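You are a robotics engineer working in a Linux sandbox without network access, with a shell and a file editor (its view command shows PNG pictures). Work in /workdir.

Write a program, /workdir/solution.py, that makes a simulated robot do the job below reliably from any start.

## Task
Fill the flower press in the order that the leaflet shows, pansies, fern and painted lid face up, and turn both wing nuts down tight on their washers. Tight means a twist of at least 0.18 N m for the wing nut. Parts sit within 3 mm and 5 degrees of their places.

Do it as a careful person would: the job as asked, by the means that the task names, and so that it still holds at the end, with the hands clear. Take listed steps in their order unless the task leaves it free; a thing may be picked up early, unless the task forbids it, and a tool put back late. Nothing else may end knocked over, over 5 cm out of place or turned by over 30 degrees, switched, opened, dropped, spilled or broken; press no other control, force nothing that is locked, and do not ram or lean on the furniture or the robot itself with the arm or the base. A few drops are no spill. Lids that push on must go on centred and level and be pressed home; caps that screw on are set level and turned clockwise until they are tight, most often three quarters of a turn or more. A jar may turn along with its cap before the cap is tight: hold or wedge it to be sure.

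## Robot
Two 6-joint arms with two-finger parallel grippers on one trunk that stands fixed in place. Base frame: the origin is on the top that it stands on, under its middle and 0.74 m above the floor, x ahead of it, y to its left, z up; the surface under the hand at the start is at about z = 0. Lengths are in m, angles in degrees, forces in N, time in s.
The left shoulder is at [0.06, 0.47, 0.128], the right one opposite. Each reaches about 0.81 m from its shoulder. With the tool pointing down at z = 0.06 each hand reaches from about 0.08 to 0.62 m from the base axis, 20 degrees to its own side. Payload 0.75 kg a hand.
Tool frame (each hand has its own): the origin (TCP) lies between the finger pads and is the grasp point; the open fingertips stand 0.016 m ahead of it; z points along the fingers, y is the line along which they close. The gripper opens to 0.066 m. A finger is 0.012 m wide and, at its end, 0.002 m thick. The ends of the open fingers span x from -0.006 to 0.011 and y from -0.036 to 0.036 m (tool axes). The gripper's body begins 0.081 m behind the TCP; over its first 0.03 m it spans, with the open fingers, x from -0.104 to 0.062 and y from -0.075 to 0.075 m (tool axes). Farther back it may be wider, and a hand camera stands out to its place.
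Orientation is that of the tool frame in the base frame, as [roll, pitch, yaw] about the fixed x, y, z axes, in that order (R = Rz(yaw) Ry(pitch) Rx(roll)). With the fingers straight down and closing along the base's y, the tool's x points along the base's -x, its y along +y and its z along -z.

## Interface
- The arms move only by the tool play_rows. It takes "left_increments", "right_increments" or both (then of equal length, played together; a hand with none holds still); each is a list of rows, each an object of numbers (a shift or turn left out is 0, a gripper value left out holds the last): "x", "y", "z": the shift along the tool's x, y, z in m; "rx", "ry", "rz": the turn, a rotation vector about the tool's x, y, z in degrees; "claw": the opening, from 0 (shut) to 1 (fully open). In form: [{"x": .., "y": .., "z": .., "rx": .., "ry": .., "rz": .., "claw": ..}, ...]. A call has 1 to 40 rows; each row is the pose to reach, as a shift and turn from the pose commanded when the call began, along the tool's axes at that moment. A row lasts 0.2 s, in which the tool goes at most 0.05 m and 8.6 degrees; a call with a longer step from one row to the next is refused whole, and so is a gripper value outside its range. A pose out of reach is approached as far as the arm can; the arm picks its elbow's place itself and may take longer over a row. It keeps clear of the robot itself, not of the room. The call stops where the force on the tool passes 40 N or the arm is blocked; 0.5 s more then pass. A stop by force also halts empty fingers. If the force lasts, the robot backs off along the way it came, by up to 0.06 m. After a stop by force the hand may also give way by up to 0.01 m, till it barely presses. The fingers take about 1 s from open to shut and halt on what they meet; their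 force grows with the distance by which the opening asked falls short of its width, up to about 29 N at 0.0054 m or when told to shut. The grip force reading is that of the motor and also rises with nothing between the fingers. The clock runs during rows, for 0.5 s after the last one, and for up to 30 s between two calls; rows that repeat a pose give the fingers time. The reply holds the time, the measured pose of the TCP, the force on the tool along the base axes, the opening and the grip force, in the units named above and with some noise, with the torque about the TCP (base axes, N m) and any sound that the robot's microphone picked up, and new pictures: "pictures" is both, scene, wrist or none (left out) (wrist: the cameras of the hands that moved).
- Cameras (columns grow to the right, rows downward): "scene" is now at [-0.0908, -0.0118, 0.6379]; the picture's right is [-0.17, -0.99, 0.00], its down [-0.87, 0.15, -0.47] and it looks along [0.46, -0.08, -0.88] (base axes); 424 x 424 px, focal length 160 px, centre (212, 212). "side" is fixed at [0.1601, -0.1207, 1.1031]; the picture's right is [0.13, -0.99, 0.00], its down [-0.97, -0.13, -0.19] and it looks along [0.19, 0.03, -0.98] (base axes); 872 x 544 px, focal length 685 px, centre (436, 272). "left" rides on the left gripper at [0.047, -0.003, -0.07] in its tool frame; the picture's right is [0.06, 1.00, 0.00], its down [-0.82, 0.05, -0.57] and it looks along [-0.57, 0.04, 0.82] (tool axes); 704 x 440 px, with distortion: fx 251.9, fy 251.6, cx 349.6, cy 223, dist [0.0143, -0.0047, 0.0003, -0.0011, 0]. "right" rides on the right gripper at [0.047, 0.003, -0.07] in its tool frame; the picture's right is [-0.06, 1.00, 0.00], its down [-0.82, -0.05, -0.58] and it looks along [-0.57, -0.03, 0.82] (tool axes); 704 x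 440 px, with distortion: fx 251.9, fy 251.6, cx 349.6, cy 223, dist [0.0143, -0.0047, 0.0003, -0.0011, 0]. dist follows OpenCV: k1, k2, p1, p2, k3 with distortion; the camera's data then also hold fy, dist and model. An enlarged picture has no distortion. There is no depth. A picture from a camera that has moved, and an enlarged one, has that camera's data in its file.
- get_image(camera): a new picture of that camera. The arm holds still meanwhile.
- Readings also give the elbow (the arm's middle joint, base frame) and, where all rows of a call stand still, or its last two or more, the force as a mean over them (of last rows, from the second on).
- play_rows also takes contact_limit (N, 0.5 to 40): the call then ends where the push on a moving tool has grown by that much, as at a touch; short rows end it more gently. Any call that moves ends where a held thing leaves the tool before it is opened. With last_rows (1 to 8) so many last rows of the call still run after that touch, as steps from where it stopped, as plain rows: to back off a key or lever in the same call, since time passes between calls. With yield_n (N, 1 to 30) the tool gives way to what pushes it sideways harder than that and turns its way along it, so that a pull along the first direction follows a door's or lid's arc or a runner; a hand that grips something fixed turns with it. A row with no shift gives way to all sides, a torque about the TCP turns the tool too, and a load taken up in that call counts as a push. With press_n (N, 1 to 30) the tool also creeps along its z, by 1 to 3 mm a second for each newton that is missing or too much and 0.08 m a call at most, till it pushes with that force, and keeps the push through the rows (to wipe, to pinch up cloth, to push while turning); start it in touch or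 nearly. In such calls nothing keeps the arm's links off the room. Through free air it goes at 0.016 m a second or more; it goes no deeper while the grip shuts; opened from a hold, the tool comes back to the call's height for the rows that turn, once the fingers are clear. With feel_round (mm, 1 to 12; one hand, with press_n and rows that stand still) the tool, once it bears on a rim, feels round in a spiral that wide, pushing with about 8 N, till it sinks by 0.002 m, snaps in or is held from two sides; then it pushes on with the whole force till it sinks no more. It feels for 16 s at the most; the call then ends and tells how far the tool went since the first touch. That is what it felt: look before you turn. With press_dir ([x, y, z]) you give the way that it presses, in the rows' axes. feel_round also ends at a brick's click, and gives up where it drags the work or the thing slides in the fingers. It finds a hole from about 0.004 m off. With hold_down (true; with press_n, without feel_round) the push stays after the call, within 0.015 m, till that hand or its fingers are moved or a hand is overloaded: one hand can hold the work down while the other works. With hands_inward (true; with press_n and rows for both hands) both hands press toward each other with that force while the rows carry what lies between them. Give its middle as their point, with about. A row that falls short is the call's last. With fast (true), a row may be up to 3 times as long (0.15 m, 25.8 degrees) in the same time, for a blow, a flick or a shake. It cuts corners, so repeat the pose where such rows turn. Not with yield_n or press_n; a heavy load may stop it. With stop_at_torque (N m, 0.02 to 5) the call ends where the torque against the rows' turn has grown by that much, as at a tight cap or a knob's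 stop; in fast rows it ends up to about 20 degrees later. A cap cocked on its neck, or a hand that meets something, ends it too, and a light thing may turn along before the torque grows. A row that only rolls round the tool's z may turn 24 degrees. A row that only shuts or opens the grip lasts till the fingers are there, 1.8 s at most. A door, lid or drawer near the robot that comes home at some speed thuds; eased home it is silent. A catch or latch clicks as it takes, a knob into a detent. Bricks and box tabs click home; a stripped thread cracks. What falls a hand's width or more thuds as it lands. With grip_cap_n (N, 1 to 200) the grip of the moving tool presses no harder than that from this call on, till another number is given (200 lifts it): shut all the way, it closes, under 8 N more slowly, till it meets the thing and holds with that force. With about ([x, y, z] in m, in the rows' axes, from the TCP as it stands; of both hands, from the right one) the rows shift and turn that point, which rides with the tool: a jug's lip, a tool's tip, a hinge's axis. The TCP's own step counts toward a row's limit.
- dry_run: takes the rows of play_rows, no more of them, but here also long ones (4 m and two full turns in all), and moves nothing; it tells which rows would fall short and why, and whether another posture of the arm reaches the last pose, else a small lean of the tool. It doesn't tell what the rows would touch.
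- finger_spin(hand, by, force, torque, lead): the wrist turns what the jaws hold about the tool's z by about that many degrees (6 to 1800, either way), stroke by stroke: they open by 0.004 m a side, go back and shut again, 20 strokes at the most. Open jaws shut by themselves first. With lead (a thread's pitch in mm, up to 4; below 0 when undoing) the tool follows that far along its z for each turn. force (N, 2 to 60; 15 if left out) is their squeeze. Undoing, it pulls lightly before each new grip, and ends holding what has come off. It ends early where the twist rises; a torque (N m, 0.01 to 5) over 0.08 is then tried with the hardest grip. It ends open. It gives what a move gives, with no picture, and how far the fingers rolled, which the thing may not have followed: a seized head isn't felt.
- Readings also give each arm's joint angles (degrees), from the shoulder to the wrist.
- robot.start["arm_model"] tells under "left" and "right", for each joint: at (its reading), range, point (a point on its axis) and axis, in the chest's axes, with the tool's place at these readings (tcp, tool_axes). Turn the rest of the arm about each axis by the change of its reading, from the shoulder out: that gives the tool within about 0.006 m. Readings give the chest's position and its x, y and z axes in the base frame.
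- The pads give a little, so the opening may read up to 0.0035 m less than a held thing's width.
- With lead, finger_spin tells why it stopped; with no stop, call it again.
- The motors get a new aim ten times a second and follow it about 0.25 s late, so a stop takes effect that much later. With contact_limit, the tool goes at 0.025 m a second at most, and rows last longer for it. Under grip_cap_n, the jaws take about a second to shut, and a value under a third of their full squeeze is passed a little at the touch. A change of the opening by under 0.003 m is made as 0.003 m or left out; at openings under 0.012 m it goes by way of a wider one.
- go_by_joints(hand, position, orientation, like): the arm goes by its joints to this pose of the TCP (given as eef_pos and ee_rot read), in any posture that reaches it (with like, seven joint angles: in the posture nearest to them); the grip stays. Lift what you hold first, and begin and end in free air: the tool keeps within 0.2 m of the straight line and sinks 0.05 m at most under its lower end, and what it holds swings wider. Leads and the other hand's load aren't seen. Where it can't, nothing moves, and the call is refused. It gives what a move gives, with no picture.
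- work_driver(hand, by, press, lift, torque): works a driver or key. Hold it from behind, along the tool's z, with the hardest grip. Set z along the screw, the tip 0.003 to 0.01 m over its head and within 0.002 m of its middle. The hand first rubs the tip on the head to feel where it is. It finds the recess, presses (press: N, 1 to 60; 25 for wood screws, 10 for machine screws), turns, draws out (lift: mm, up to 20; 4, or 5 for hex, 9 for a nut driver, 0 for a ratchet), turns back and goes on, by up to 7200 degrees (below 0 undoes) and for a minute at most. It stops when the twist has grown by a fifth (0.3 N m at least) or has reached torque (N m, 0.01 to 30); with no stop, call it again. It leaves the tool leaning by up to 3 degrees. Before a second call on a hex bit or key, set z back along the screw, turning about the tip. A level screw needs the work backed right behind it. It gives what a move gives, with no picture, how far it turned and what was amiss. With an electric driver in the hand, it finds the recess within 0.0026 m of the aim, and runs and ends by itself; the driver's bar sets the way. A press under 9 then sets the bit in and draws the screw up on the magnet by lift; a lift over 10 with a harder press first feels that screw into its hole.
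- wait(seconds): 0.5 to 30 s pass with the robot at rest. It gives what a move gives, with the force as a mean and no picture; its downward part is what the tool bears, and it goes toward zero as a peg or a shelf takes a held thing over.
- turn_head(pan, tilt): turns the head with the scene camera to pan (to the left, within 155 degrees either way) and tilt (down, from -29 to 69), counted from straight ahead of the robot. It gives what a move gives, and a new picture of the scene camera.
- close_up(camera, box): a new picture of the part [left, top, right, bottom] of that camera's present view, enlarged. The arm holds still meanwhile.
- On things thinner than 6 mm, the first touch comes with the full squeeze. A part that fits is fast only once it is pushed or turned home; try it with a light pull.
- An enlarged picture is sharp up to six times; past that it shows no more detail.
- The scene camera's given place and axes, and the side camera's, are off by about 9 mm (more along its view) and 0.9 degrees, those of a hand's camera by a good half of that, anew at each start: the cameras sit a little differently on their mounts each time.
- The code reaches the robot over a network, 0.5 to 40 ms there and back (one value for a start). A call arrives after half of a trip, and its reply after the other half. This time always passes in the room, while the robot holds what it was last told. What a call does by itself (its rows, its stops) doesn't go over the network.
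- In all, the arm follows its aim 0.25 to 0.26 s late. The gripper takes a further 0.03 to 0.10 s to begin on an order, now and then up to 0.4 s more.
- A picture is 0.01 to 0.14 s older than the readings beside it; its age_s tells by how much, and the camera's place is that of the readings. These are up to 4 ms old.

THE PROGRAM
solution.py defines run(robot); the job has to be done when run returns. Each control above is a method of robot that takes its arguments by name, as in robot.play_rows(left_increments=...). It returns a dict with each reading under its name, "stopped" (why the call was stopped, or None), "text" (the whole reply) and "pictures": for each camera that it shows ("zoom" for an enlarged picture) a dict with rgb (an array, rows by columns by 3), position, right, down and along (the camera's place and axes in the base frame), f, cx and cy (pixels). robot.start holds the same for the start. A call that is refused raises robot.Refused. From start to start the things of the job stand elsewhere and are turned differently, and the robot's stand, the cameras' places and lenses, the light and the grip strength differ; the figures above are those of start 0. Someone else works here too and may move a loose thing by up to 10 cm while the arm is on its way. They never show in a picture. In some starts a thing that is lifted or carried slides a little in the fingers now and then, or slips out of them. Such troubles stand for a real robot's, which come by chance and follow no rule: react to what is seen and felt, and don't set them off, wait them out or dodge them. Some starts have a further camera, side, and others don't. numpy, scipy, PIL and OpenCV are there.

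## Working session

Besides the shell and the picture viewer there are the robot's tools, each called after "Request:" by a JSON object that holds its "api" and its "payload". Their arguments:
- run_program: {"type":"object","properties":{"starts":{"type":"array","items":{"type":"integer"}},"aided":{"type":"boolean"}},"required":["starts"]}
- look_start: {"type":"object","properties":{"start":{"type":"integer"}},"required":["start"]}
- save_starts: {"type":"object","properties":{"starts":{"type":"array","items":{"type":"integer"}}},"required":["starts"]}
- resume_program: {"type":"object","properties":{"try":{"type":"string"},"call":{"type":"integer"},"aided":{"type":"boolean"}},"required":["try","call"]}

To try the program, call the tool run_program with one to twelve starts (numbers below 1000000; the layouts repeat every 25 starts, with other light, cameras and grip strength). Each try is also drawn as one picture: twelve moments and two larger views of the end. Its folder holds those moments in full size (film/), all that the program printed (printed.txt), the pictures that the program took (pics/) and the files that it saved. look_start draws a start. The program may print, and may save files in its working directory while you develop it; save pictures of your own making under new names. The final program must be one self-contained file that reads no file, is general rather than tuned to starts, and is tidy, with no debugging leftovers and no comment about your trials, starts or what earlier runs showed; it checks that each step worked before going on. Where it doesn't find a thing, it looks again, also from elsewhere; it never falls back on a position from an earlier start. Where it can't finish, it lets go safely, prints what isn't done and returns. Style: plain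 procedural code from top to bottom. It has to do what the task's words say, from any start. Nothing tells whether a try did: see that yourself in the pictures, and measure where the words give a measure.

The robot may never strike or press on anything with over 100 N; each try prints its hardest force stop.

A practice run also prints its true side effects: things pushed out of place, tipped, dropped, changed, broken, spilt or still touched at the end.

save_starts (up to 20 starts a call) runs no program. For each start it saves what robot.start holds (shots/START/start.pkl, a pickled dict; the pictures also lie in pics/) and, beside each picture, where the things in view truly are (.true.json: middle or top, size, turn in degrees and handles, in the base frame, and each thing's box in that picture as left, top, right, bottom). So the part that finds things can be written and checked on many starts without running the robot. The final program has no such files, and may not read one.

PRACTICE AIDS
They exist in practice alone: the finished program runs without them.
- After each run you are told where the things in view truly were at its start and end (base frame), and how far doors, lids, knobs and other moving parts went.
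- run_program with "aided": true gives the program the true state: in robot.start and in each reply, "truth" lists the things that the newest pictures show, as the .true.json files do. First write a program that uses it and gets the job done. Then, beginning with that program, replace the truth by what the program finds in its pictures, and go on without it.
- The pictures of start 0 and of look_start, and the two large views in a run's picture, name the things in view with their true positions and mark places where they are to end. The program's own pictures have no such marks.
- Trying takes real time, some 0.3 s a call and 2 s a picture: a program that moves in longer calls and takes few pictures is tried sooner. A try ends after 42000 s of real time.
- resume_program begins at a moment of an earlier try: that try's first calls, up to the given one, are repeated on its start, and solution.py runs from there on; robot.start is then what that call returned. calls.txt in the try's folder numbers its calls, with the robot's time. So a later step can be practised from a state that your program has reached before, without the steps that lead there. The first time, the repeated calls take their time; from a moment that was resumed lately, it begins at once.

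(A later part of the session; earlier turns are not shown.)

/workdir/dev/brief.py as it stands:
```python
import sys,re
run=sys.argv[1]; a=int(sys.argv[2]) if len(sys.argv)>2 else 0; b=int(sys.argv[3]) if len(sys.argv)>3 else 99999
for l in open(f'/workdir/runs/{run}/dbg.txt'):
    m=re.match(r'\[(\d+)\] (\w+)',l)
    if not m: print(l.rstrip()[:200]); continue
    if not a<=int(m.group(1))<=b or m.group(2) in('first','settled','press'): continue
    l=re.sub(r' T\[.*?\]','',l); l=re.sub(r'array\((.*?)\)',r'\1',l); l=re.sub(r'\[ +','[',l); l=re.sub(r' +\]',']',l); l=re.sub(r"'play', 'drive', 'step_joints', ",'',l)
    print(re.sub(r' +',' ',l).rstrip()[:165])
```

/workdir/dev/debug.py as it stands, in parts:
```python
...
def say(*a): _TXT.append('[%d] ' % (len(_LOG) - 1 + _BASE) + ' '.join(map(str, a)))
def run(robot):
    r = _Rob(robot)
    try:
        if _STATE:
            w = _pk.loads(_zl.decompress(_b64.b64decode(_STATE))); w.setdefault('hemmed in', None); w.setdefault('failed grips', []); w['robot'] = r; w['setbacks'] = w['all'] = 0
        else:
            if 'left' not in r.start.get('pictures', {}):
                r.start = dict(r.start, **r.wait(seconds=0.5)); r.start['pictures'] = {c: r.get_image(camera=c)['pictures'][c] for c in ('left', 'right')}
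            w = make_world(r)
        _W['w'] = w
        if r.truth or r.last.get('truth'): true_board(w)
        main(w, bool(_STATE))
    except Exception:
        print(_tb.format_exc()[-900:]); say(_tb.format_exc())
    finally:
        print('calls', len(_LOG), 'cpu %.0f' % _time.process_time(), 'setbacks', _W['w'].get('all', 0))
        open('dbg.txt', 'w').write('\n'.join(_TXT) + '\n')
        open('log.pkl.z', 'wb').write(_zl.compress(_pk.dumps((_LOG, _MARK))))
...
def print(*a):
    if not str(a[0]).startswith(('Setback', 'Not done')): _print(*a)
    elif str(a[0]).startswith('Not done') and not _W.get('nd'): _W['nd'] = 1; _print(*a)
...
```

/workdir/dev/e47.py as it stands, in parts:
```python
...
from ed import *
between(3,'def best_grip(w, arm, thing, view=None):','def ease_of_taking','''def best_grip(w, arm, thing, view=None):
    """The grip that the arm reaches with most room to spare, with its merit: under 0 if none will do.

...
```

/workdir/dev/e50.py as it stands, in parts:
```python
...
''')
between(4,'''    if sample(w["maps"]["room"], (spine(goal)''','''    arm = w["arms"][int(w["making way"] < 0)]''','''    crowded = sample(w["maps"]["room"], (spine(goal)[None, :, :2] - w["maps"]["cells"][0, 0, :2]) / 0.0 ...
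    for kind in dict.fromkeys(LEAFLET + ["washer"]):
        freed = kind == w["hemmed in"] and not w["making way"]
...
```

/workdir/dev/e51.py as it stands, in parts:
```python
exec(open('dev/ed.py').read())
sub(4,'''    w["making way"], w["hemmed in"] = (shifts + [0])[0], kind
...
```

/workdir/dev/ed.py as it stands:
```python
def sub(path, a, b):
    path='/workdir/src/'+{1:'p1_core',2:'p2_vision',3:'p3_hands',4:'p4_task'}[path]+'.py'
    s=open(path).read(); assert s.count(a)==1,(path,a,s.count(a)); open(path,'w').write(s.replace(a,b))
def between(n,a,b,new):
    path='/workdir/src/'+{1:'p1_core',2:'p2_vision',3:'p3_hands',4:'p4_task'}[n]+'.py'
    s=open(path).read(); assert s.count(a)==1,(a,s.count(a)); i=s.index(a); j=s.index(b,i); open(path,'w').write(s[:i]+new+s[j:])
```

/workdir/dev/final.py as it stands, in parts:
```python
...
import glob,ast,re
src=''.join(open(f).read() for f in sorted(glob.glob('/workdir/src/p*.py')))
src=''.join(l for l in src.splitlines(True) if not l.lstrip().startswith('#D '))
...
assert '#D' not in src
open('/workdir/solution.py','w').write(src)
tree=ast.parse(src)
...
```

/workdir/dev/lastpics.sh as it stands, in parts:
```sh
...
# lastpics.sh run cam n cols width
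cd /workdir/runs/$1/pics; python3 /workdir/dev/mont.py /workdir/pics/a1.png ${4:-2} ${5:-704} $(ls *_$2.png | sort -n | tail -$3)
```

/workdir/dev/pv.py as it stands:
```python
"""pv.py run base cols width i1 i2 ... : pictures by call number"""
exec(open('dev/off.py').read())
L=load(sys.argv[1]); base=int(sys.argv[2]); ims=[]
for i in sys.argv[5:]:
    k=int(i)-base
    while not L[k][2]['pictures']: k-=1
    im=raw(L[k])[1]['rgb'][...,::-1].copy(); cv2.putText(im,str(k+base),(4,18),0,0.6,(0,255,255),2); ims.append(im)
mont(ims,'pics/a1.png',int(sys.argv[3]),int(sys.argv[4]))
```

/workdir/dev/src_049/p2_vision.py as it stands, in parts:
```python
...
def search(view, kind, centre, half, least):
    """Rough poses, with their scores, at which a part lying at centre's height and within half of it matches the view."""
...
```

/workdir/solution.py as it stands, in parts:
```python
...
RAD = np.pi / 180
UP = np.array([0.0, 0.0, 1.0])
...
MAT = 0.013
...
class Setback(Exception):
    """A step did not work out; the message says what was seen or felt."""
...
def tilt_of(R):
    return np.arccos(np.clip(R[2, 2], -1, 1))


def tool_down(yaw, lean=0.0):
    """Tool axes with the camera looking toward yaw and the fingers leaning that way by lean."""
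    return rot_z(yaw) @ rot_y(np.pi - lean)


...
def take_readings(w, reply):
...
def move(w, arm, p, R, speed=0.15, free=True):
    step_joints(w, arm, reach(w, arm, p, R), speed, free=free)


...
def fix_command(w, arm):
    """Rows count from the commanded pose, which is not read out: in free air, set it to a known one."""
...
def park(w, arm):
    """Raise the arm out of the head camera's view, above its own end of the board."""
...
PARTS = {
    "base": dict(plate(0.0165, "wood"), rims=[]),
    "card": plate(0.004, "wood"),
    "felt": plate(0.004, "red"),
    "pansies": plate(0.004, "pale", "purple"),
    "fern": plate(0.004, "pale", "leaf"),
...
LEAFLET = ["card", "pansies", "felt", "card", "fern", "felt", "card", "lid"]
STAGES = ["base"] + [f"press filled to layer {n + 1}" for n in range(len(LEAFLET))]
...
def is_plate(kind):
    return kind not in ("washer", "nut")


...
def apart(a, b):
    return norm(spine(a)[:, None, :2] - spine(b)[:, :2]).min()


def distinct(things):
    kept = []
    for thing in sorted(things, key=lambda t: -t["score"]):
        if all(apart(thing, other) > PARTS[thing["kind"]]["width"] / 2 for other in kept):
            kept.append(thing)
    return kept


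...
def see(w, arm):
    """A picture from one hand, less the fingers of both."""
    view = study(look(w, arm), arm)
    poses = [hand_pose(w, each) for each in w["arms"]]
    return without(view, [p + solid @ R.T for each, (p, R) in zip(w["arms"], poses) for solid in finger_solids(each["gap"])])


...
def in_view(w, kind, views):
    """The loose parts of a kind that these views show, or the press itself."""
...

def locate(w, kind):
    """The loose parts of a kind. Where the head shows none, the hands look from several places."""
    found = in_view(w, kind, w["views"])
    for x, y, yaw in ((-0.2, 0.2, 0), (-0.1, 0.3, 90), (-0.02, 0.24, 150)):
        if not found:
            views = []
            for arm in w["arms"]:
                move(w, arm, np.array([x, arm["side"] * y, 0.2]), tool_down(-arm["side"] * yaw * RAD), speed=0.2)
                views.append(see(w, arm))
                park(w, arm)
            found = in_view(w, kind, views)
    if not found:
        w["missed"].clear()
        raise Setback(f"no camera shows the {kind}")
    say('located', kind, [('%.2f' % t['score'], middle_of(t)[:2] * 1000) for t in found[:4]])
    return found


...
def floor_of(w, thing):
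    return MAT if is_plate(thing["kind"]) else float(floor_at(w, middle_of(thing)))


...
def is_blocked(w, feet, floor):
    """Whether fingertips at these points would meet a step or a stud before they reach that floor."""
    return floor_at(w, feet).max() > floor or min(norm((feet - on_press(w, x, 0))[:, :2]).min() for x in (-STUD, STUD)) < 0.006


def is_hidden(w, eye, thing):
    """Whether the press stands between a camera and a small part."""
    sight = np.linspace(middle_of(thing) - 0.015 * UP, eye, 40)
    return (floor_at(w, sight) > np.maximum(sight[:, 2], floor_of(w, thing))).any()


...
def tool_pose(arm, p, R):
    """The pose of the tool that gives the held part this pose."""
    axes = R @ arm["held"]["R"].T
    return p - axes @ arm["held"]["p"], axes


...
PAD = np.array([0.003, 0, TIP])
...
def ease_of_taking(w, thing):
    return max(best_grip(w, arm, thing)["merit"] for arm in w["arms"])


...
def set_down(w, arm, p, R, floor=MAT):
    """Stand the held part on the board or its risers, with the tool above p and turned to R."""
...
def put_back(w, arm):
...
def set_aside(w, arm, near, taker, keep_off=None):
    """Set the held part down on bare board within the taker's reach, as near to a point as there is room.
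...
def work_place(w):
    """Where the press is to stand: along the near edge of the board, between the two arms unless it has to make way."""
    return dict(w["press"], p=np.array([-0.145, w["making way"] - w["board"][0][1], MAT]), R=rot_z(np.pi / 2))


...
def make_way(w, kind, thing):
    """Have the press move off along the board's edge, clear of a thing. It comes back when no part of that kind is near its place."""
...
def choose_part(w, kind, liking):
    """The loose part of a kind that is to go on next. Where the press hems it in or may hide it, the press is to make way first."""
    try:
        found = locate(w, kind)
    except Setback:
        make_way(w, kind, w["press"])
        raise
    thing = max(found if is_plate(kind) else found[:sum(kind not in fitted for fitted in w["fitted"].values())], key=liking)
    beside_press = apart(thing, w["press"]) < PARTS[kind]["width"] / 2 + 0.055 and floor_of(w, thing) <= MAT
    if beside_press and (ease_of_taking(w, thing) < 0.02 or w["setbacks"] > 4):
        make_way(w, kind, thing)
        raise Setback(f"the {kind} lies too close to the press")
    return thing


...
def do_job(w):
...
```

```bash
cd /workdir; python3 dev/brief.py 051_start229 250 1100 | grep -E "DROPPED|SETB|STOPPED|MARK|seated|located|closer|down" | cut -c1-160 | head -90
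```

```text
[251] located felt [('0.93', [21.1, -159.]), ('0.92', [22.4, 409.5])]
[255] closer felt 0.99 [20.4 -156. 23.] tilt 0 roll 0 | [19.7 -156. 23.] y-180 t0
[260] closer felt 0.99 [20.4 -156. 23.] tilt 0 roll 0 | [19.7 -156. 23.] y-180 t0
[281] seated felt 0.81 0.97 [-0.4 -0.9 1.6] [0.3 -1.3] | [-144.7 113.2 42.] y-90 t1
[282] MARK next: put on layer 4 (card) t=507 cpu=49
[287] located card [('0.87', [-60.9, 133.3]), ('0.75', [22.5, -413.2])]
[291] closer card 0.96 [-63.4 134.1 25.8] tilt 3 roll 2 | [-63.5 134.1 27.] y112 t6
[296] closer card 0.96 [-63.4 134.2 26.1] tilt 5 roll 5 | [-63.5 134.1 27.] y112 t6
[330] DROPPED card [-108.9 101.3 109.4] | [-107.9 100.7 37.] y93 t31 press [-146. 112.1 13.]
[330] SETBACK the right arm was stopped: injected slip
[342] seated card 0.11 -0.21 [-1.4 4.1 -0.4] [-0.1 0.] | [-146.7 116.2 32.] y92 t0
[342] SETBACK the card is not seen in its place on the press
[351] located card [('0.73', [24.4, -415.1])]
[355] closer card 0.99 [20.6 -408.3 23.] tilt 0 roll 0 | [20.3 -408. 23.] y-180 t0
[360] closer card 0.99 [20.3 -408.2 23.] tilt 0 roll 0 | [20.3 -408. 23.] y-180 t0
[383] seated card 0.84 0.50 [0.3 -0.6 1.5] [-0.1 -0.2] | [-147.7 114.3 49.] y-88 t9
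[384] MARK next: put on layer 5 (fern) t=676 cpu=73
[389] located fern [('0.97', [18.9, 238.5])]
[394] closer fern 0.98 [20.1 240. 23.] tilt 0 roll 0 | [20. 240. 23.] y-180 t0
[399] closer fern 0.98 [20.1 240.1 23.] tilt 0 roll 0 | [20. 240. 23.] y-180 t0
[425] seated fern 0.86 0.95 [0.7 0.2 3.3] [-1.5 -0.3] | [-147.7 115.3 52.] y-88 t7
[426] MARK next: put on layer 6 (felt) t=751 cpu=81
[431] located felt [('0.91', [22.4, 409.5])]
[435] closer felt 0.98 [20.3 407.9 23.] tilt 0 roll 0 | [20.2 408. 23.] y-180 t0
[440] closer felt 0.96 [20.2 408.3 23.] tilt 0 roll 0 | [20.2 408. 23.] y-180 t0
[462] seated felt 0.84 0.94 [0.6 0.5 2.1] [-0.6 -0.2] | [-147.7 115.3 55.] y92 t6
[463] MARK next: put on layer 7 (card) t=810 cpu=87
[488] located card [('0.78', [-99.1, 87.3])]
[488] SETBACK the card lies too close to the press
[498] closer nut 0.84 [-131.1 331.8 22.9] tilt 0 roll 0 | [-130.8 332.1 23.] y84 t0
[504] closer nut 0.88 [-131.1 332. 22.9] tilt 0 roll 0 | [-130.8 332.1 23.] y84 t0
[516] down l p[-52.6 371.3 31.8] yaw45.2 z[-0.4 -1.4] gap13.0 gf20.9 F[-1.5 2.3 2.3]
[519] MARK next: put on layer 7 (card) t=918 cpu=101
[528] closer press filled to layer 6 0.74 [-146.9 114.3 33.2] tilt 0 roll 0 | [-147.7 115.3 50.] y-88 t0
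[534] closer press filled to layer 6 0.72 [-146.4 116.2 33.2] tilt 0 roll 0 | [-147.7 115.3 50.] y-88 t0
[550] SETBACK the fingers shut to 61 mm, not on the press filled to layer 6
[564] closer press filled to layer 6 0.74 [-147.3 114.4 33.2] tilt 0 roll 0 | [-147.7 115.3 50.] y-88 t0
[571] closer press filled to layer 6 0.60 [-147.2 116.8 33.2] tilt 0 roll 0 | [-147.7 115.3 50.] y-88 t0
[587] SETBACK the fingers shut to 58 mm, not on the press filled to layer 6
[601] closer press filled to layer 6 0.74 [-147.3 110.2 36.4] tilt 1 roll -1 | [-148.7 114.3 50.] y-88 t0
[608] closer press filled to layer 6 0.69 [-148.4 119.2 33.2] tilt 0 roll 0 | [-148.7 114.3 50.] y-88 t0
[624] SETBACK the fingers shut to 58 mm, not on the press filled to layer 6
[638] closer press filled to layer 6 0.75 [-148.6 113.3 33.2] tilt 0 roll 0 | [-148.7 114.3 50.] y-87 t0
[644] closer press filled to layer 6 0.76 [-148.6 113.5 33.2] tilt 0 roll 0 | [-148.7 114.3 50.] y-87 t0
[660] SETBACK the fingers shut to 65 mm, not on the press filled to layer 6
[674] closer press filled to layer 6 0.72 [-148.5 112.3 37.1] tilt 2 roll -1 | [-148.7 113.3 50.] y-87 t0
[680] closer press filled to layer 6 0.74 [-147.9 113. 37.3] tilt 3 roll -3 | [-148.7 113.3 50.] y-87 t0
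[685] SETBACK the fingers shut to 58 mm, not on the press filled to layer 6
[699] closer press filled to layer 6 0.74 [-148.5 114.5 33.2] tilt 0 roll 0 | [-148.8 112.3 50.] y-87 t0
[705] closer press filled to layer 6 0.70 [-148.1 110.1 37.3] tilt 1 roll -1 | [-148.8 112.3 50.] y-87 t0
[710] SETBACK the fingers shut to 57 mm, not on the press filled to layer 6
[724] closer press filled to layer 6 0.74 [-149. 110.3 33.2] tilt 0 roll 0 | [-148.8 112.3 50.] y-87 t0
[729] closer press filled to layer 6 0.72 [-148.3 110.4 33.2] tilt 0 roll 0 | [-148.8 112.3 50.] y-87 t0
[745] SETBACK the fingers shut to 58 mm, not on the press filled to layer 6
[759] closer press filled to layer 6 0.71 [-148.4 104.6 36.6] tilt 1 roll -1 | [-149.8 106.3 50.] y-87 t0
[765] closer press filled to layer 6 0.71 [-148.1 103.4 37.1] tilt 1 roll -1 | [-149.8 106.3 50.] y-87 t0
[781] STOPPED ['play', 'dip'] stopped in row 6 (left hand): the force on the tool passed its limit at 40 N (the readings
[781] SETBACK the left arm was stopped: stopped in row 6 (left hand): the force on the tool passed its limit at 40 N (the readings are from after the stop); the
[789] down l p[-145. 69.3 64.7] yaw-86.2 z[0.7 -2.5] gap51.6 gf26.0 F[-3.9 13.7 11.2]
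[805] SETBACK the hand's camera does not show the press filled to layer 6 where it was seen before
[846] SETBACK no camera shows the press filled to layer 6
[856] SETBACK the hand's camera does not show the press filled to layer 6 where it was seen before
[897] SETBACK no camera shows the press filled to layer 6
[907] SETBACK the hand's camera does not show the press filled to layer 6 where it was seen before
[948] SETBACK no camera shows the press filled to layer 6
[958] SETBACK the hand's camera does not show the press filled to layer 6 where it was seen before
[999] SETBACK no camera shows the press filled to layer 6
[1009] SETBACK the hand's camera does not show the press filled to layer 6 where it was seen before
```

```bash
cd /workdir; python3 dev/brief.py 051_start225 190 660 | grep -E "DROPPED|SETB|STOPPED|MARK|seated|located|closer|down|gripped|hold" | grep -v "was stopped" | cut -c1-170 | awk -F'[][]' '$2>320' | head -60; python3 dev/pv.py 051_start225 0 3 520 197 350 385 411 420 456
```

```text
[321] hold 0.98 moved 0.3 [-31.9 -0. 13.9] z [-0.6 -0.8] at [-144.9 146.3 80.1] tilt [0.8 -0.6] | [-144.8 146.2 83.] y-90 t1
[327] seated fern 0.91 0.95 [-0.9 0.4 0.5] [0.1 -0.1] | [-145.8 147.2 48.] y-90 t0
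[328] MARK next: put on layer 6 (felt) t=586 cpu=63
[333] located felt [('0.83', [-89.2, 104.5])]
[337] closer felt 0.82 [-90.4 105. 23.] tilt 0 roll 0 | [-90.9 105.1 23.] y90 t18
[342] closer felt 0.86 [-91.9 118. 31.2] tilt 0 roll -0 | [-90.9 105.1 23.] y90 t18
[358] gripped l p[-89.4 125.6 66.8] yaw-90.6 z[1.5 -3.3] gap47.1 gf0.4 F[4.2 -5.4 10.5] miss [2.5 -4.4 28.7] merit 0.20000000000000004
[358] SETBACK the fingers shut to 47 mm, not on the felt
[367] located felt [('0.86', [-87.4, 103.9])]
[371] closer felt 0.83 [-89.2 104.7 23.] tilt 0 roll 0 | [-88.9 105.1 24.] y90 t19
[376] closer felt 0.84 [-90. 104.6 28.6] tilt 3 roll -1 | [-88.9 105.1 24.] y90 t19
[392] gripped r p[-87.5 168.5 66.3] yaw-90.9 z[2.6 -0.4] gap47.7 gf0.1 F[3.8 6.4 6.6] miss [2. 6.7 33.9] merit 0.24999999999999994
[392] SETBACK the fingers shut to 48 mm, not on the felt
[401] located felt [('0.86', [-86.9, 104.])]
[405] closer felt 0.85 [-88.9 104.8 23.] tilt 0 roll 0 | [-88.9 105.1 24.] y90 t19
[411] closer felt 0.86 [-89.3 104.7 26.9] tilt 2 roll -1 | [-88.9 105.1 24.] y90 t19
[412] STOPPED ['play', 'settle'] stopped in row 5 (right hand): the force on the tool passed its limit at 44 N (the reading
[421] located felt [('0.86', [-87.2, 104.])]
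[425] closer felt 0.83 [-89. 104.8 23.] tilt 0 roll 0 | [-88.9 105.1 24.] y90 t19
[431] closer felt 0.87 [-89.3 104.7 26.9] tilt 2 roll -1 | [-88.9 105.1 24.] y90 t19
[432] STOPPED ['play', 'settle'] stopped in row 5 (right hand): the force on the tool passed its limit at 43 N (the reading
[441] located felt [('0.85', [-86.4, 104.1])]
[445] closer felt 0.85 [-88.1 103.9 23.] tilt 0 roll 0 | [-88.9 105.1 24.] y90 t19
[452] closer felt 0.81 [-89.4 104.7 28.9] tilt 3 roll -2 | [-88.9 105.1 24.] y90 t19
[457] STOPPED ['play', 'settle'] stopped in row 5 (left hand): the force on the tool passed its limit at 40 N (the readings
[466] located felt [('0.86', [-86.3, 103.8])]
[466] SETBACK the felt lies too close to the press
[477] closer nut 0.79 [-126.5 368.9 22.9] tilt 0 roll 0 | [-126.6 369.2 23.] y150 t0
[483] closer nut 0.86 [-126.4 368.7 22.9] tilt 0 roll 0 | [-126.6 369.2 23.] y150 t0
[486] gripped l p[-127.5 370.3 29.8] yaw150.0 z[0.1 -0.2] gap13.0 gf21.4 F[4.1 -2.6 1.1] miss [1.5 0.1 -0.2] merit 0
[489] hold 0.94 moved 1.2 [1.9 0.2 16.1] z [1.4 -0.3] at [-125.9 367.3 44.8] tilt [0.8 0.2] | [-126.6 368.2 54.] y151 t1
[494] down l p[-53.7 369.3 29.6] yaw44.8 z[-0.3 -1.6] gap13.0 gf20.9 F[-2.2 2.6 2.5]
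[497] MARK next: put on layer 6 (felt) t=896 cpu=102
[506] closer press filled to layer 5 0.84 [-140.3 138.4 31.2] tilt 0 roll 0 | [-141.8 139.2 50.] y90 t0
[511] closer press filled to layer 5 0.83 [-140.4 138.4 31.2] tilt 0 roll 0 | [-141.8 139.2 50.] y90 t0
[516] gripped l p[-139.7 140.4 35.8] yaw89.9 z[0.1 -0.4] gap53.6 gf22.5 F[-2. 3.1 0.2] miss [0.6 -1. 1.8] merit 0.0
[519] hold 0.92 moved 1.6 [1.8 -0.9 22.9] z [0.4 -0.1] at [-138.4 137.8 53.7] tilt [0.1 -0.3] | [-138.8 138.2 91.] y90 t0
[524] down l p[-144.6 323.4 35.8] yaw-89.9 z[-0.2 0.4] gap53.6 gf23.2 F[-3. 4.3 2.]
[527] MARK next: put on layer 6 (felt) t=959 cpu=118
[532] located felt [('0.93', [-88.3, 102.9])]
[536] closer felt 0.79 [-85. 103.3 15.] tilt 0 roll 0 | [-86.9 104.1 24.] y90 t19
[542] closer felt 0.78 [-82.7 105.7 23.] tilt 0 roll 0 | [-86.9 104.1 24.] y90 t19
[547] gripped r p[-82.7 74.3 33.2] yaw89.5 z[0.6 0.8] gap49.9 gf7.8 F[4.5 6.2 4.8] miss [0.3 0.6 -1.8] merit 0.0
[548] SETBACK the felt is no longer between the fingers
[557] located felt [('0.93', [-91.9, 103.9])]
[561] closer felt 0.81 [-88.3 105.3 15.] tilt 0 roll 0 | [-89.9 105.1 24.] y94 t19
[566] closer felt 0.78 [-87. 101.5 18.4] tilt 0 roll -0 | [-89.9 105.1 24.] y94 t19
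[571] gripped r p[-88.6 133.3 29.3] yaw-85.8 z[0.3 0.1] gap50.8 gf13.0 F[3.3 8.3 0.8] miss [0.6 -0.2 -1.] merit 0.0
[574] SETBACK the felt is not seen sitting right between the fingers
[581] down r p[-88.5 134.2 33.] yaw-86.0 z[0.2 0.2] gap50.8 gf12.7 F[-0.7 -1.4 3.5]
[590] located felt [('0.93', [-89.6, 104.4])]
[594] closer felt 0.82 [-86.3 105.9 15.] tilt 0 roll 0 | [-87.9 106.1 24.] y91 t19
[599] closer felt 0.76 [-85.2 105.5 18.9] tilt 0 roll -0 | [-87.9 106.1 24.] y91 t19
[602] gripped r p[-85.4 137.5 30.1] yaw-89.1 z[0.1 -0.7] gap50.8 gf12.0 F[2.6 5.3 0.7] miss [0.2 -0. 0.9] merit 0.0
[605] hold 0.41 moved 19.8 [-31.9 1.3 9.8] z [9.1 0.1] at [-82.9 106.5 50.3] tilt [-0.2 9.9] | [-85.9 106.1 54.] y87 t18
[610] down r p[4.2 56.5 30.1] yaw-88.7 z[-0. 9.2] gap50.5 gf13.6 F[-3.7 -3. 6.7]
[613] MARK next: put on layer 6 (felt) t=1114 cpu=147
[617] located felt [('0.95', [1.1, 24.5])]
[621] closer press filled to layer 5 0.98 [-145.6 325.9 31.2] tilt 0 roll 0 | [-144.6 325.2 50.] y-90 t0
[626] closer press filled to layer 5 0.90 [-145.4 349.9 31.2] tilt 0 roll 0 | [-144.6 325.2 50.] y-90 t0
```

View /workdir/pics/a1.png

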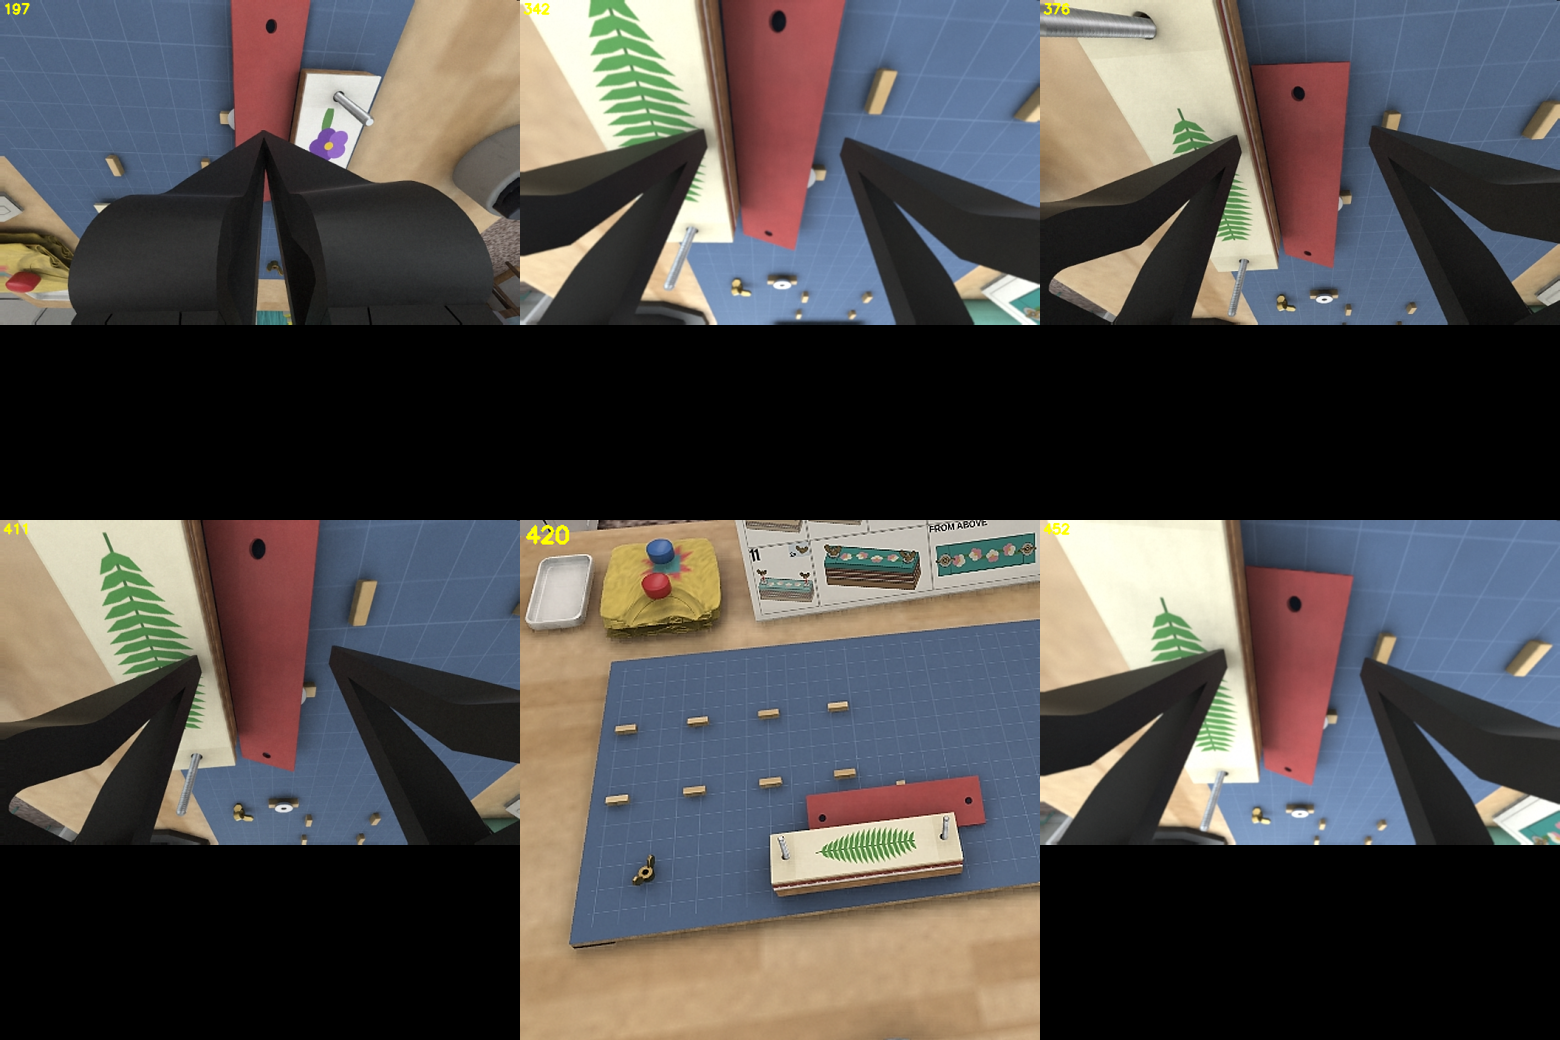

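```bash
cd /workdir; cat > dev/t91.py <<'EOF'
import glob,re,collections
# how often does the head's count of layers differ from what remains, and are there finds near the press?
need={1:3,2:1,3:2,4:2,5:1,6:1,7:1,8:1}; C=collections.Counter()
for f in sorted(glob.glob('runs/04[0-9]*/dbg.txt')+glob.glob('runs/05*/dbg.txt')):
    n=None; dropped=False
    for l in open(f):
        m=re.search(r'MARK next: put on layer (\d)',l)
        if m: n=int(m.group(1)); first=True
        elif 'MARK' in l: n=None
        if 'SETBACK' in l: dropped=True
        m=re.search(r'located (card|felt|fern|pansies|lid) (.*)',l)
        if m and n and not dropped:
            T=re.findall(r"'([\d.]+)', array\(\[ *([-\d.]+) *, *([-\d.]+)",m.group(2))
            C[(m.group(1),len(T)-need[n])]+=1
            if any(float(x)<-30 for s,x,y in T): print(f,l[:160].rstrip())
print(sorted(C.items()))
EOF
python3 dev/t91.py | tail
```

```text
[(('card', 0), 52), (('card', 1), 4), (('felt', 0), 33), (('fern', 0), 16), (('lid', 0), 11), (('pansies', 0), 21)]
```

```bash
cd /workdir; cat > dev/e52.py <<'EOF'
exec(open('dev/ed.py').read())
between(3,'''def locate(w, kind):''','''    #D say('located\'''','''def still_loose(w, kind):
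    """How many parts of a kind are not on the press yet."""
    if is_plate(kind):
        return LEAFLET[STAGES.index(w["press"]["kind"]):].count(kind)
    return sum(kind not in fitted for fitted in w["fitted"].values())


def locate(w, kind):
    """The loose parts of a kind, or the press. Where the head shows too few, the hands look from several places."""
    found, wanted = in_view(w, kind, w["views"]), still_loose(w, kind) if kind in LEAFLET else 1
    for x, y, yaw in ((-0.2, 0.2, 0), (-0.1, 0.3, 90), (-0.02, 0.24, 150)):
        if len(found) < wanted:
            views = []
            for arm in w["arms"]:
                move(w, arm, np.array([x, arm["side"] * y, 0.2]), tool_down(-arm["side"] * yaw * RAD), speed=0.2)
                views.append(see(w, arm))
                park(w, arm)
            found = distinct(found + in_view(w, kind, views))
    if len(found) < wanted:
        w["missed"].clear()
        raise Setback(f"no camera shows the {kind}")
''')
sub(3,'''            eye = p + R @ arm["mount"][0] + 0.011 * UP
            if not is_plate(thing["kind"]) and (is_blocked(w, feet, floor_of(w, thing)) or is_hidden(w, eye, thing)):
''','''            hidden = not is_plate(thing["kind"]) and is_hidden(w, p + R @ arm["mount"][0] + 0.011 * UP, thing)
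            if hidden or thing["kind"] not in STAGES and is_blocked(w, feet, floor_of(w, thing)):
''')
sub(3,'''        depth = 0.002 if tilt_of(R) < 0.1 * RAD else 0.007
''','''        # A layer that fits its outline poorly may lie aslant, and the fingers go deeper for it.
        depth = 0.002 if tilt_of(R) < 0.1 * RAD and thing["score"] > 0.88 else 0.009
''')
between(3,'''def put_back(w, arm):''','''def set_aside(''','''def put_back(w, arm):
    """Set down what is held: a layer or washer on bare board, where it comes to lie flat, and the rest where it was taken."""
    held = arm["held"]
    thing = held["origin"]
    if held["kind"] == "washer":
        # However it has swung between the fingers, their tips can go down to the board.
        held.update(p=PAD, R=tool_down(0).T)
    if held["kind"] in LEAFLET + ["washer"]:
        return set_aside(w, arm, thing["p"], arm, work_place(w))
    set_down(w, arm, *tool_pose(arm, thing["p"], thing["R"]), floor=floor_of(w, thing))


''')
sub(3,'''"""Stand the held part on the board or its risers, with''','''"""Stand the held part on the board, or on another floor, with''')
between(4,'''def choose_part(w, kind, liking):''','''# ---------------------------------------------------------------- onto the studs''','''def is_beside_press(w, thing):
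    return apart(thing, w["press"]) < PARTS[thing["kind"]]["width"] / 2 + 0.055 and floor_of(w, thing) <= MAT


def choose_part(w, kind, liking):
    """The loose part of a kind that is to go on next. Where the press hems it in or may hide it, the press is to make way first."""
    try:
        thing = max(locate(w, kind)[:still_loose(w, kind)], key=liking)
    except Setback:
        make_way(w, kind, w["press"])
        raise
    if is_beside_press(w, thing) and (ease_of_taking(w, thing) < 0.02 or w["setbacks"] > 4):
        make_way(w, kind, thing)
        raise Setback(f"the {kind} lies too close to the press")
    return thing


''')
sub(4,'''lambda thing: thing["score"] + 0.5 * min(ease_of_taking(w, thing), 0.6))''','''lambda thing: is_beside_press(w, thing) + thing["score"] + 0.5 * min(ease_of_taking(w, thing), 0.6))''')
EOF
python3 dev/e52.py
cat > dev/build.py <<'EOF'
"""build.py main.py [run_folder call]  -> development solution.py (state = last MARK at or before call)"""
import sys,glob,pickle,zlib,base64
src=''.join(open(f).read() for f in sorted(glob.glob('/workdir/src/p*.py')))
src=src.replace('#D ','')
state,base='',0
if len(sys.argv)>2:
    base=int(sys.argv[3]); M=pickle.loads(zlib.decompress(open(f'/workdir/runs/{sys.argv[2]}/log.pkl.z','rb').read()))[1]
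    state=base64.b64encode(zlib.compress(M[max(k for k in M if k<=base)])).decode()
open('/workdir/solution.py','w').write(src+open('/workdir/dev/debug.py').read()+''.join(open('/workdir/dev/'+f).read() for f in sys.argv[1].split('+'))+f'\n_BASE={base}\n_STATE={state!r}\n')
EOF
cat > dev/m_fresh.py <<'EOF'


_MAXSET = 14
_left0 = left_to_do
def left_to_do(w): return [s for s in _left0(w) if s[1] is add_layer][:1] if w["press"]["kind"] == _W.setdefault("k", w["press"]["kind"]) else []
def main(w, resumed):
    take_readings(w, w["robot"].wait(seconds=0.5))
    for a in w["arms"]: a["aim"] = a["q"].copy(); a["held"] = None; fix_command(w, a)
    do_job(w)
EOF
sed -n 338,346p runs/051_start229/calls.txt | cut -c1-150; python3 dev/build.py m_fresh.py 051_start229 342; python3 -m py_compile solution.py; python3 dev/pv.py 051_start229 0 2 640 330 342 349 350
```

```text
338 594.0 s close_up
339 594.1 s close_up
340 604.5 s play_rows
341 605.5 s wait
342 605.6 s get_image
343 606.9 s play_rows
344 607.6 s go_by_joints
345 609.0 s play_rows
346 609.7 s go_by_joints
```

View /workdir/pics/a1.png

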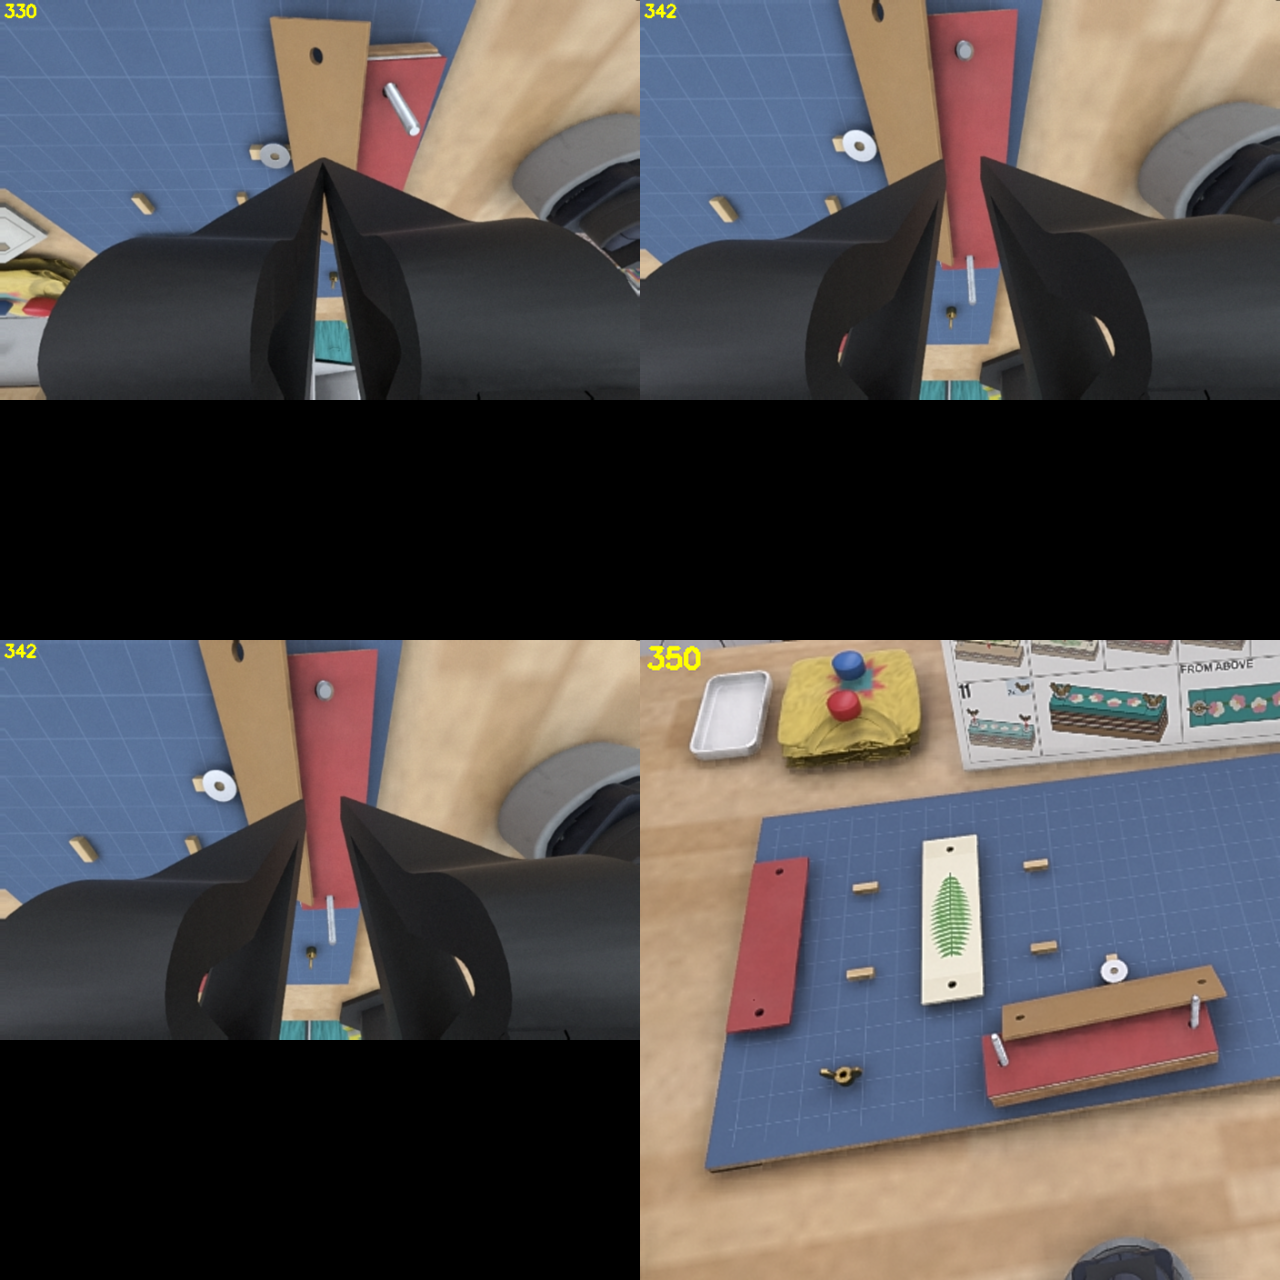

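Request:
{"api": "resume_program", "payload": {"try": "051_start229", "call": 342, "aided": true}}

```text
start 229: the program ran to its end; ended at 1316 s after 332 calls; force stops 0; side effects: none; picture: runs/052_start229/film.png
truly, at the start (base frame, m): flower press base middle [0.435, -0.114, 0.05], turned -56.0 degrees; corrugated card middle [0.373, 0.04, 0.023], turned -179.0 degrees; pansy blotter middle [0.378, -0.356, 0.023], turned -179.0 degrees; felt pad middle [0.377, -0.272, 0.023], turned -179.0 degrees; corrugated card middle [0.371, 0.208, 0.023], turned -179.0 degrees; fern blotter middle [0.372, 0.124, 0.023], turned -179.0 degrees; felt pad middle [0.37, 0.292, 0.023], turned -179.0 degrees; corrugated card middle [0.381, -0.524, 0.023], turned -179.0 degrees; painted press lid middle [0.38, -0.44, 0.027], turned -179.0 degrees; thick washer middle [0.284, -0.022, 0.023], turned 91.0 degrees; thick washer middle [0.287, -0.212, 0.023], turned 91.0 degrees; wing nut middle [0.195, -0.116, 0.02], turned 2.0 degrees; wing nut middle [0.206, 0.017, 0.02], turned 20.0 degrees; flower press project board middle [0.355, -0.116, 0.011], turned -89.0 degrees; flower press leaflet middle [0.675, -0.099, 0.133], turned -92.0 degrees; red cloth weight middle [0.663, 0.238, 0.05], turned 90.0 degrees
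truly, at the end (base frame, m): flower press base middle [0.204, -0.003, 0.05], turned -88.0 degrees; corrugated card middle [0.239, -0.018, 0.035], turned 92.0 degrees; pansy blotter middle [0.205, -0.002, 0.036], turned -88.0 degrees; felt pad middle [0.203, -0.002, 0.04], turned -88.0 degrees; corrugated card middle [0.205, -0.002, 0.032], turned 92.0 degrees; fern blotter middle [0.372, 0.124, 0.023], turned -179.0 degrees; felt pad middle [0.37, 0.292, 0.023], turned -179.0 degrees; corrugated card middle [0.381, -0.524, 0.023], turned -179.0 degrees; painted press lid middle [0.38, -0.44, 0.027], turned -179.0 degrees; thick washer middle [0.284, -0.023, 0.023], turned 91.0 degrees; thick washer middle [0.287, -0.212, 0.023], turned 91.0 degrees; wing nut middle [0.233, -0.469, 0.023], turned -171.0 degrees; wing nut middle [0.22, 0.214, 0.023], turned 85.0 degrees
truly, parts that move: dress form turns from 0 (shut) to 360 (open) degrees: -0 at the start, -0 to -0 on the way, -0 at the end
Not done: put on layer 4 (card).
calls 333 cpu 170 setbacks 14
```

```bash
cd /workdir; python3 dev/brief.py 052_start229 | grep -E "DROPPED|SETB|STOPPED|MARK|seated|located|closer|down|gripped" | cut -c1-150 | head -40
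```

```text
[381] SETBACK no camera shows the card
[392] closer nut 0.78 [-129.9 -112. 22.9] tilt 0 roll 0 | [-129.8 -112. 23.] y156 t0
[398] closer nut 0.83 [-129.8 -112. 22.9] tilt 0 roll 0 | [-129.8 -112. 23.] y156 t0
[402] gripped r p[-125.6 -112.9 29.7] yaw-24.1 z[0.1 0.1] gap13.0 gf20.5 F[4. 3.4 0.3] miss [1.5 0.3 -0.3] merit 0
[409] down r p[-121.8 -351.2 30.4] yaw-0.4 z[-0.7 0.5] gap12.9 gf20.3 F[-4.8 0.9 4.]
[412] MARK next: put on layer 4 (card) t=750 cpu=17
[421] closer press filled to layer 3 0.55 [-144.3 102.7 40.3] tilt 1 roll 0 | [-147.7 115.3 50.] y-88 t0
[426] closer press filled to layer 3 0.56 [-147.3 110.7 27.2] tilt 0 roll 0 | [-147.7 115.3 50.] y-88 t0
[442] gripped r p[-146.1 119.5 56.2] yaw92.2 z[0.3 1.4] gap59.4 gf22.4 F[-1.3 -8.7 6.8] miss [1.3 5.8 22.2] merit 0.0
[442] SETBACK the fingers shut to 59 mm, not on the press filled to layer 3
[456] closer press filled to layer 3 0.57 [-150.6 116.6 27.2] tilt 0 roll 0 | [-149.7 115.3 50.] y-89 t0
[462] SETBACK the hand's camera does not show the press filled to layer 3 where it was seen before
[476] SETBACK the hand's camera does not show the press filled to layer 3 where it was seen before
[489] closer press filled to layer 3 0.55 [62.2 164. 31.9] tilt 0 roll 0 | [-149.7 115.3 50.] y-89 t0
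[495] SETBACK the hand's camera does not show the press filled to layer 3 where it was seen before
[508] SETBACK the hand's camera does not show the press filled to layer 3 where it was seen before
[548] SETBACK no camera shows the press filled to layer 3
[558] SETBACK the hand's camera does not show the press filled to layer 3 where it was seen before
[571] SETBACK the hand's camera does not show the press filled to layer 3 where it was seen before
[584] SETBACK the hand's camera does not show the press filled to layer 3 where it was seen before
[624] SETBACK no camera shows the press filled to layer 3
[634] SETBACK the hand's camera does not show the press filled to layer 3 where it was seen before
[647] SETBACK the hand's camera does not show the press filled to layer 3 where it was seen before
[660] closer press filled to layer 3 0.55 [60.8 162.9 35.2] tilt 0 roll 0 | [-149.7 115.3 50.] y-89 t0
[666] SETBACK the hand's camera does not show the press filled to layer 3 where it was seen before
```

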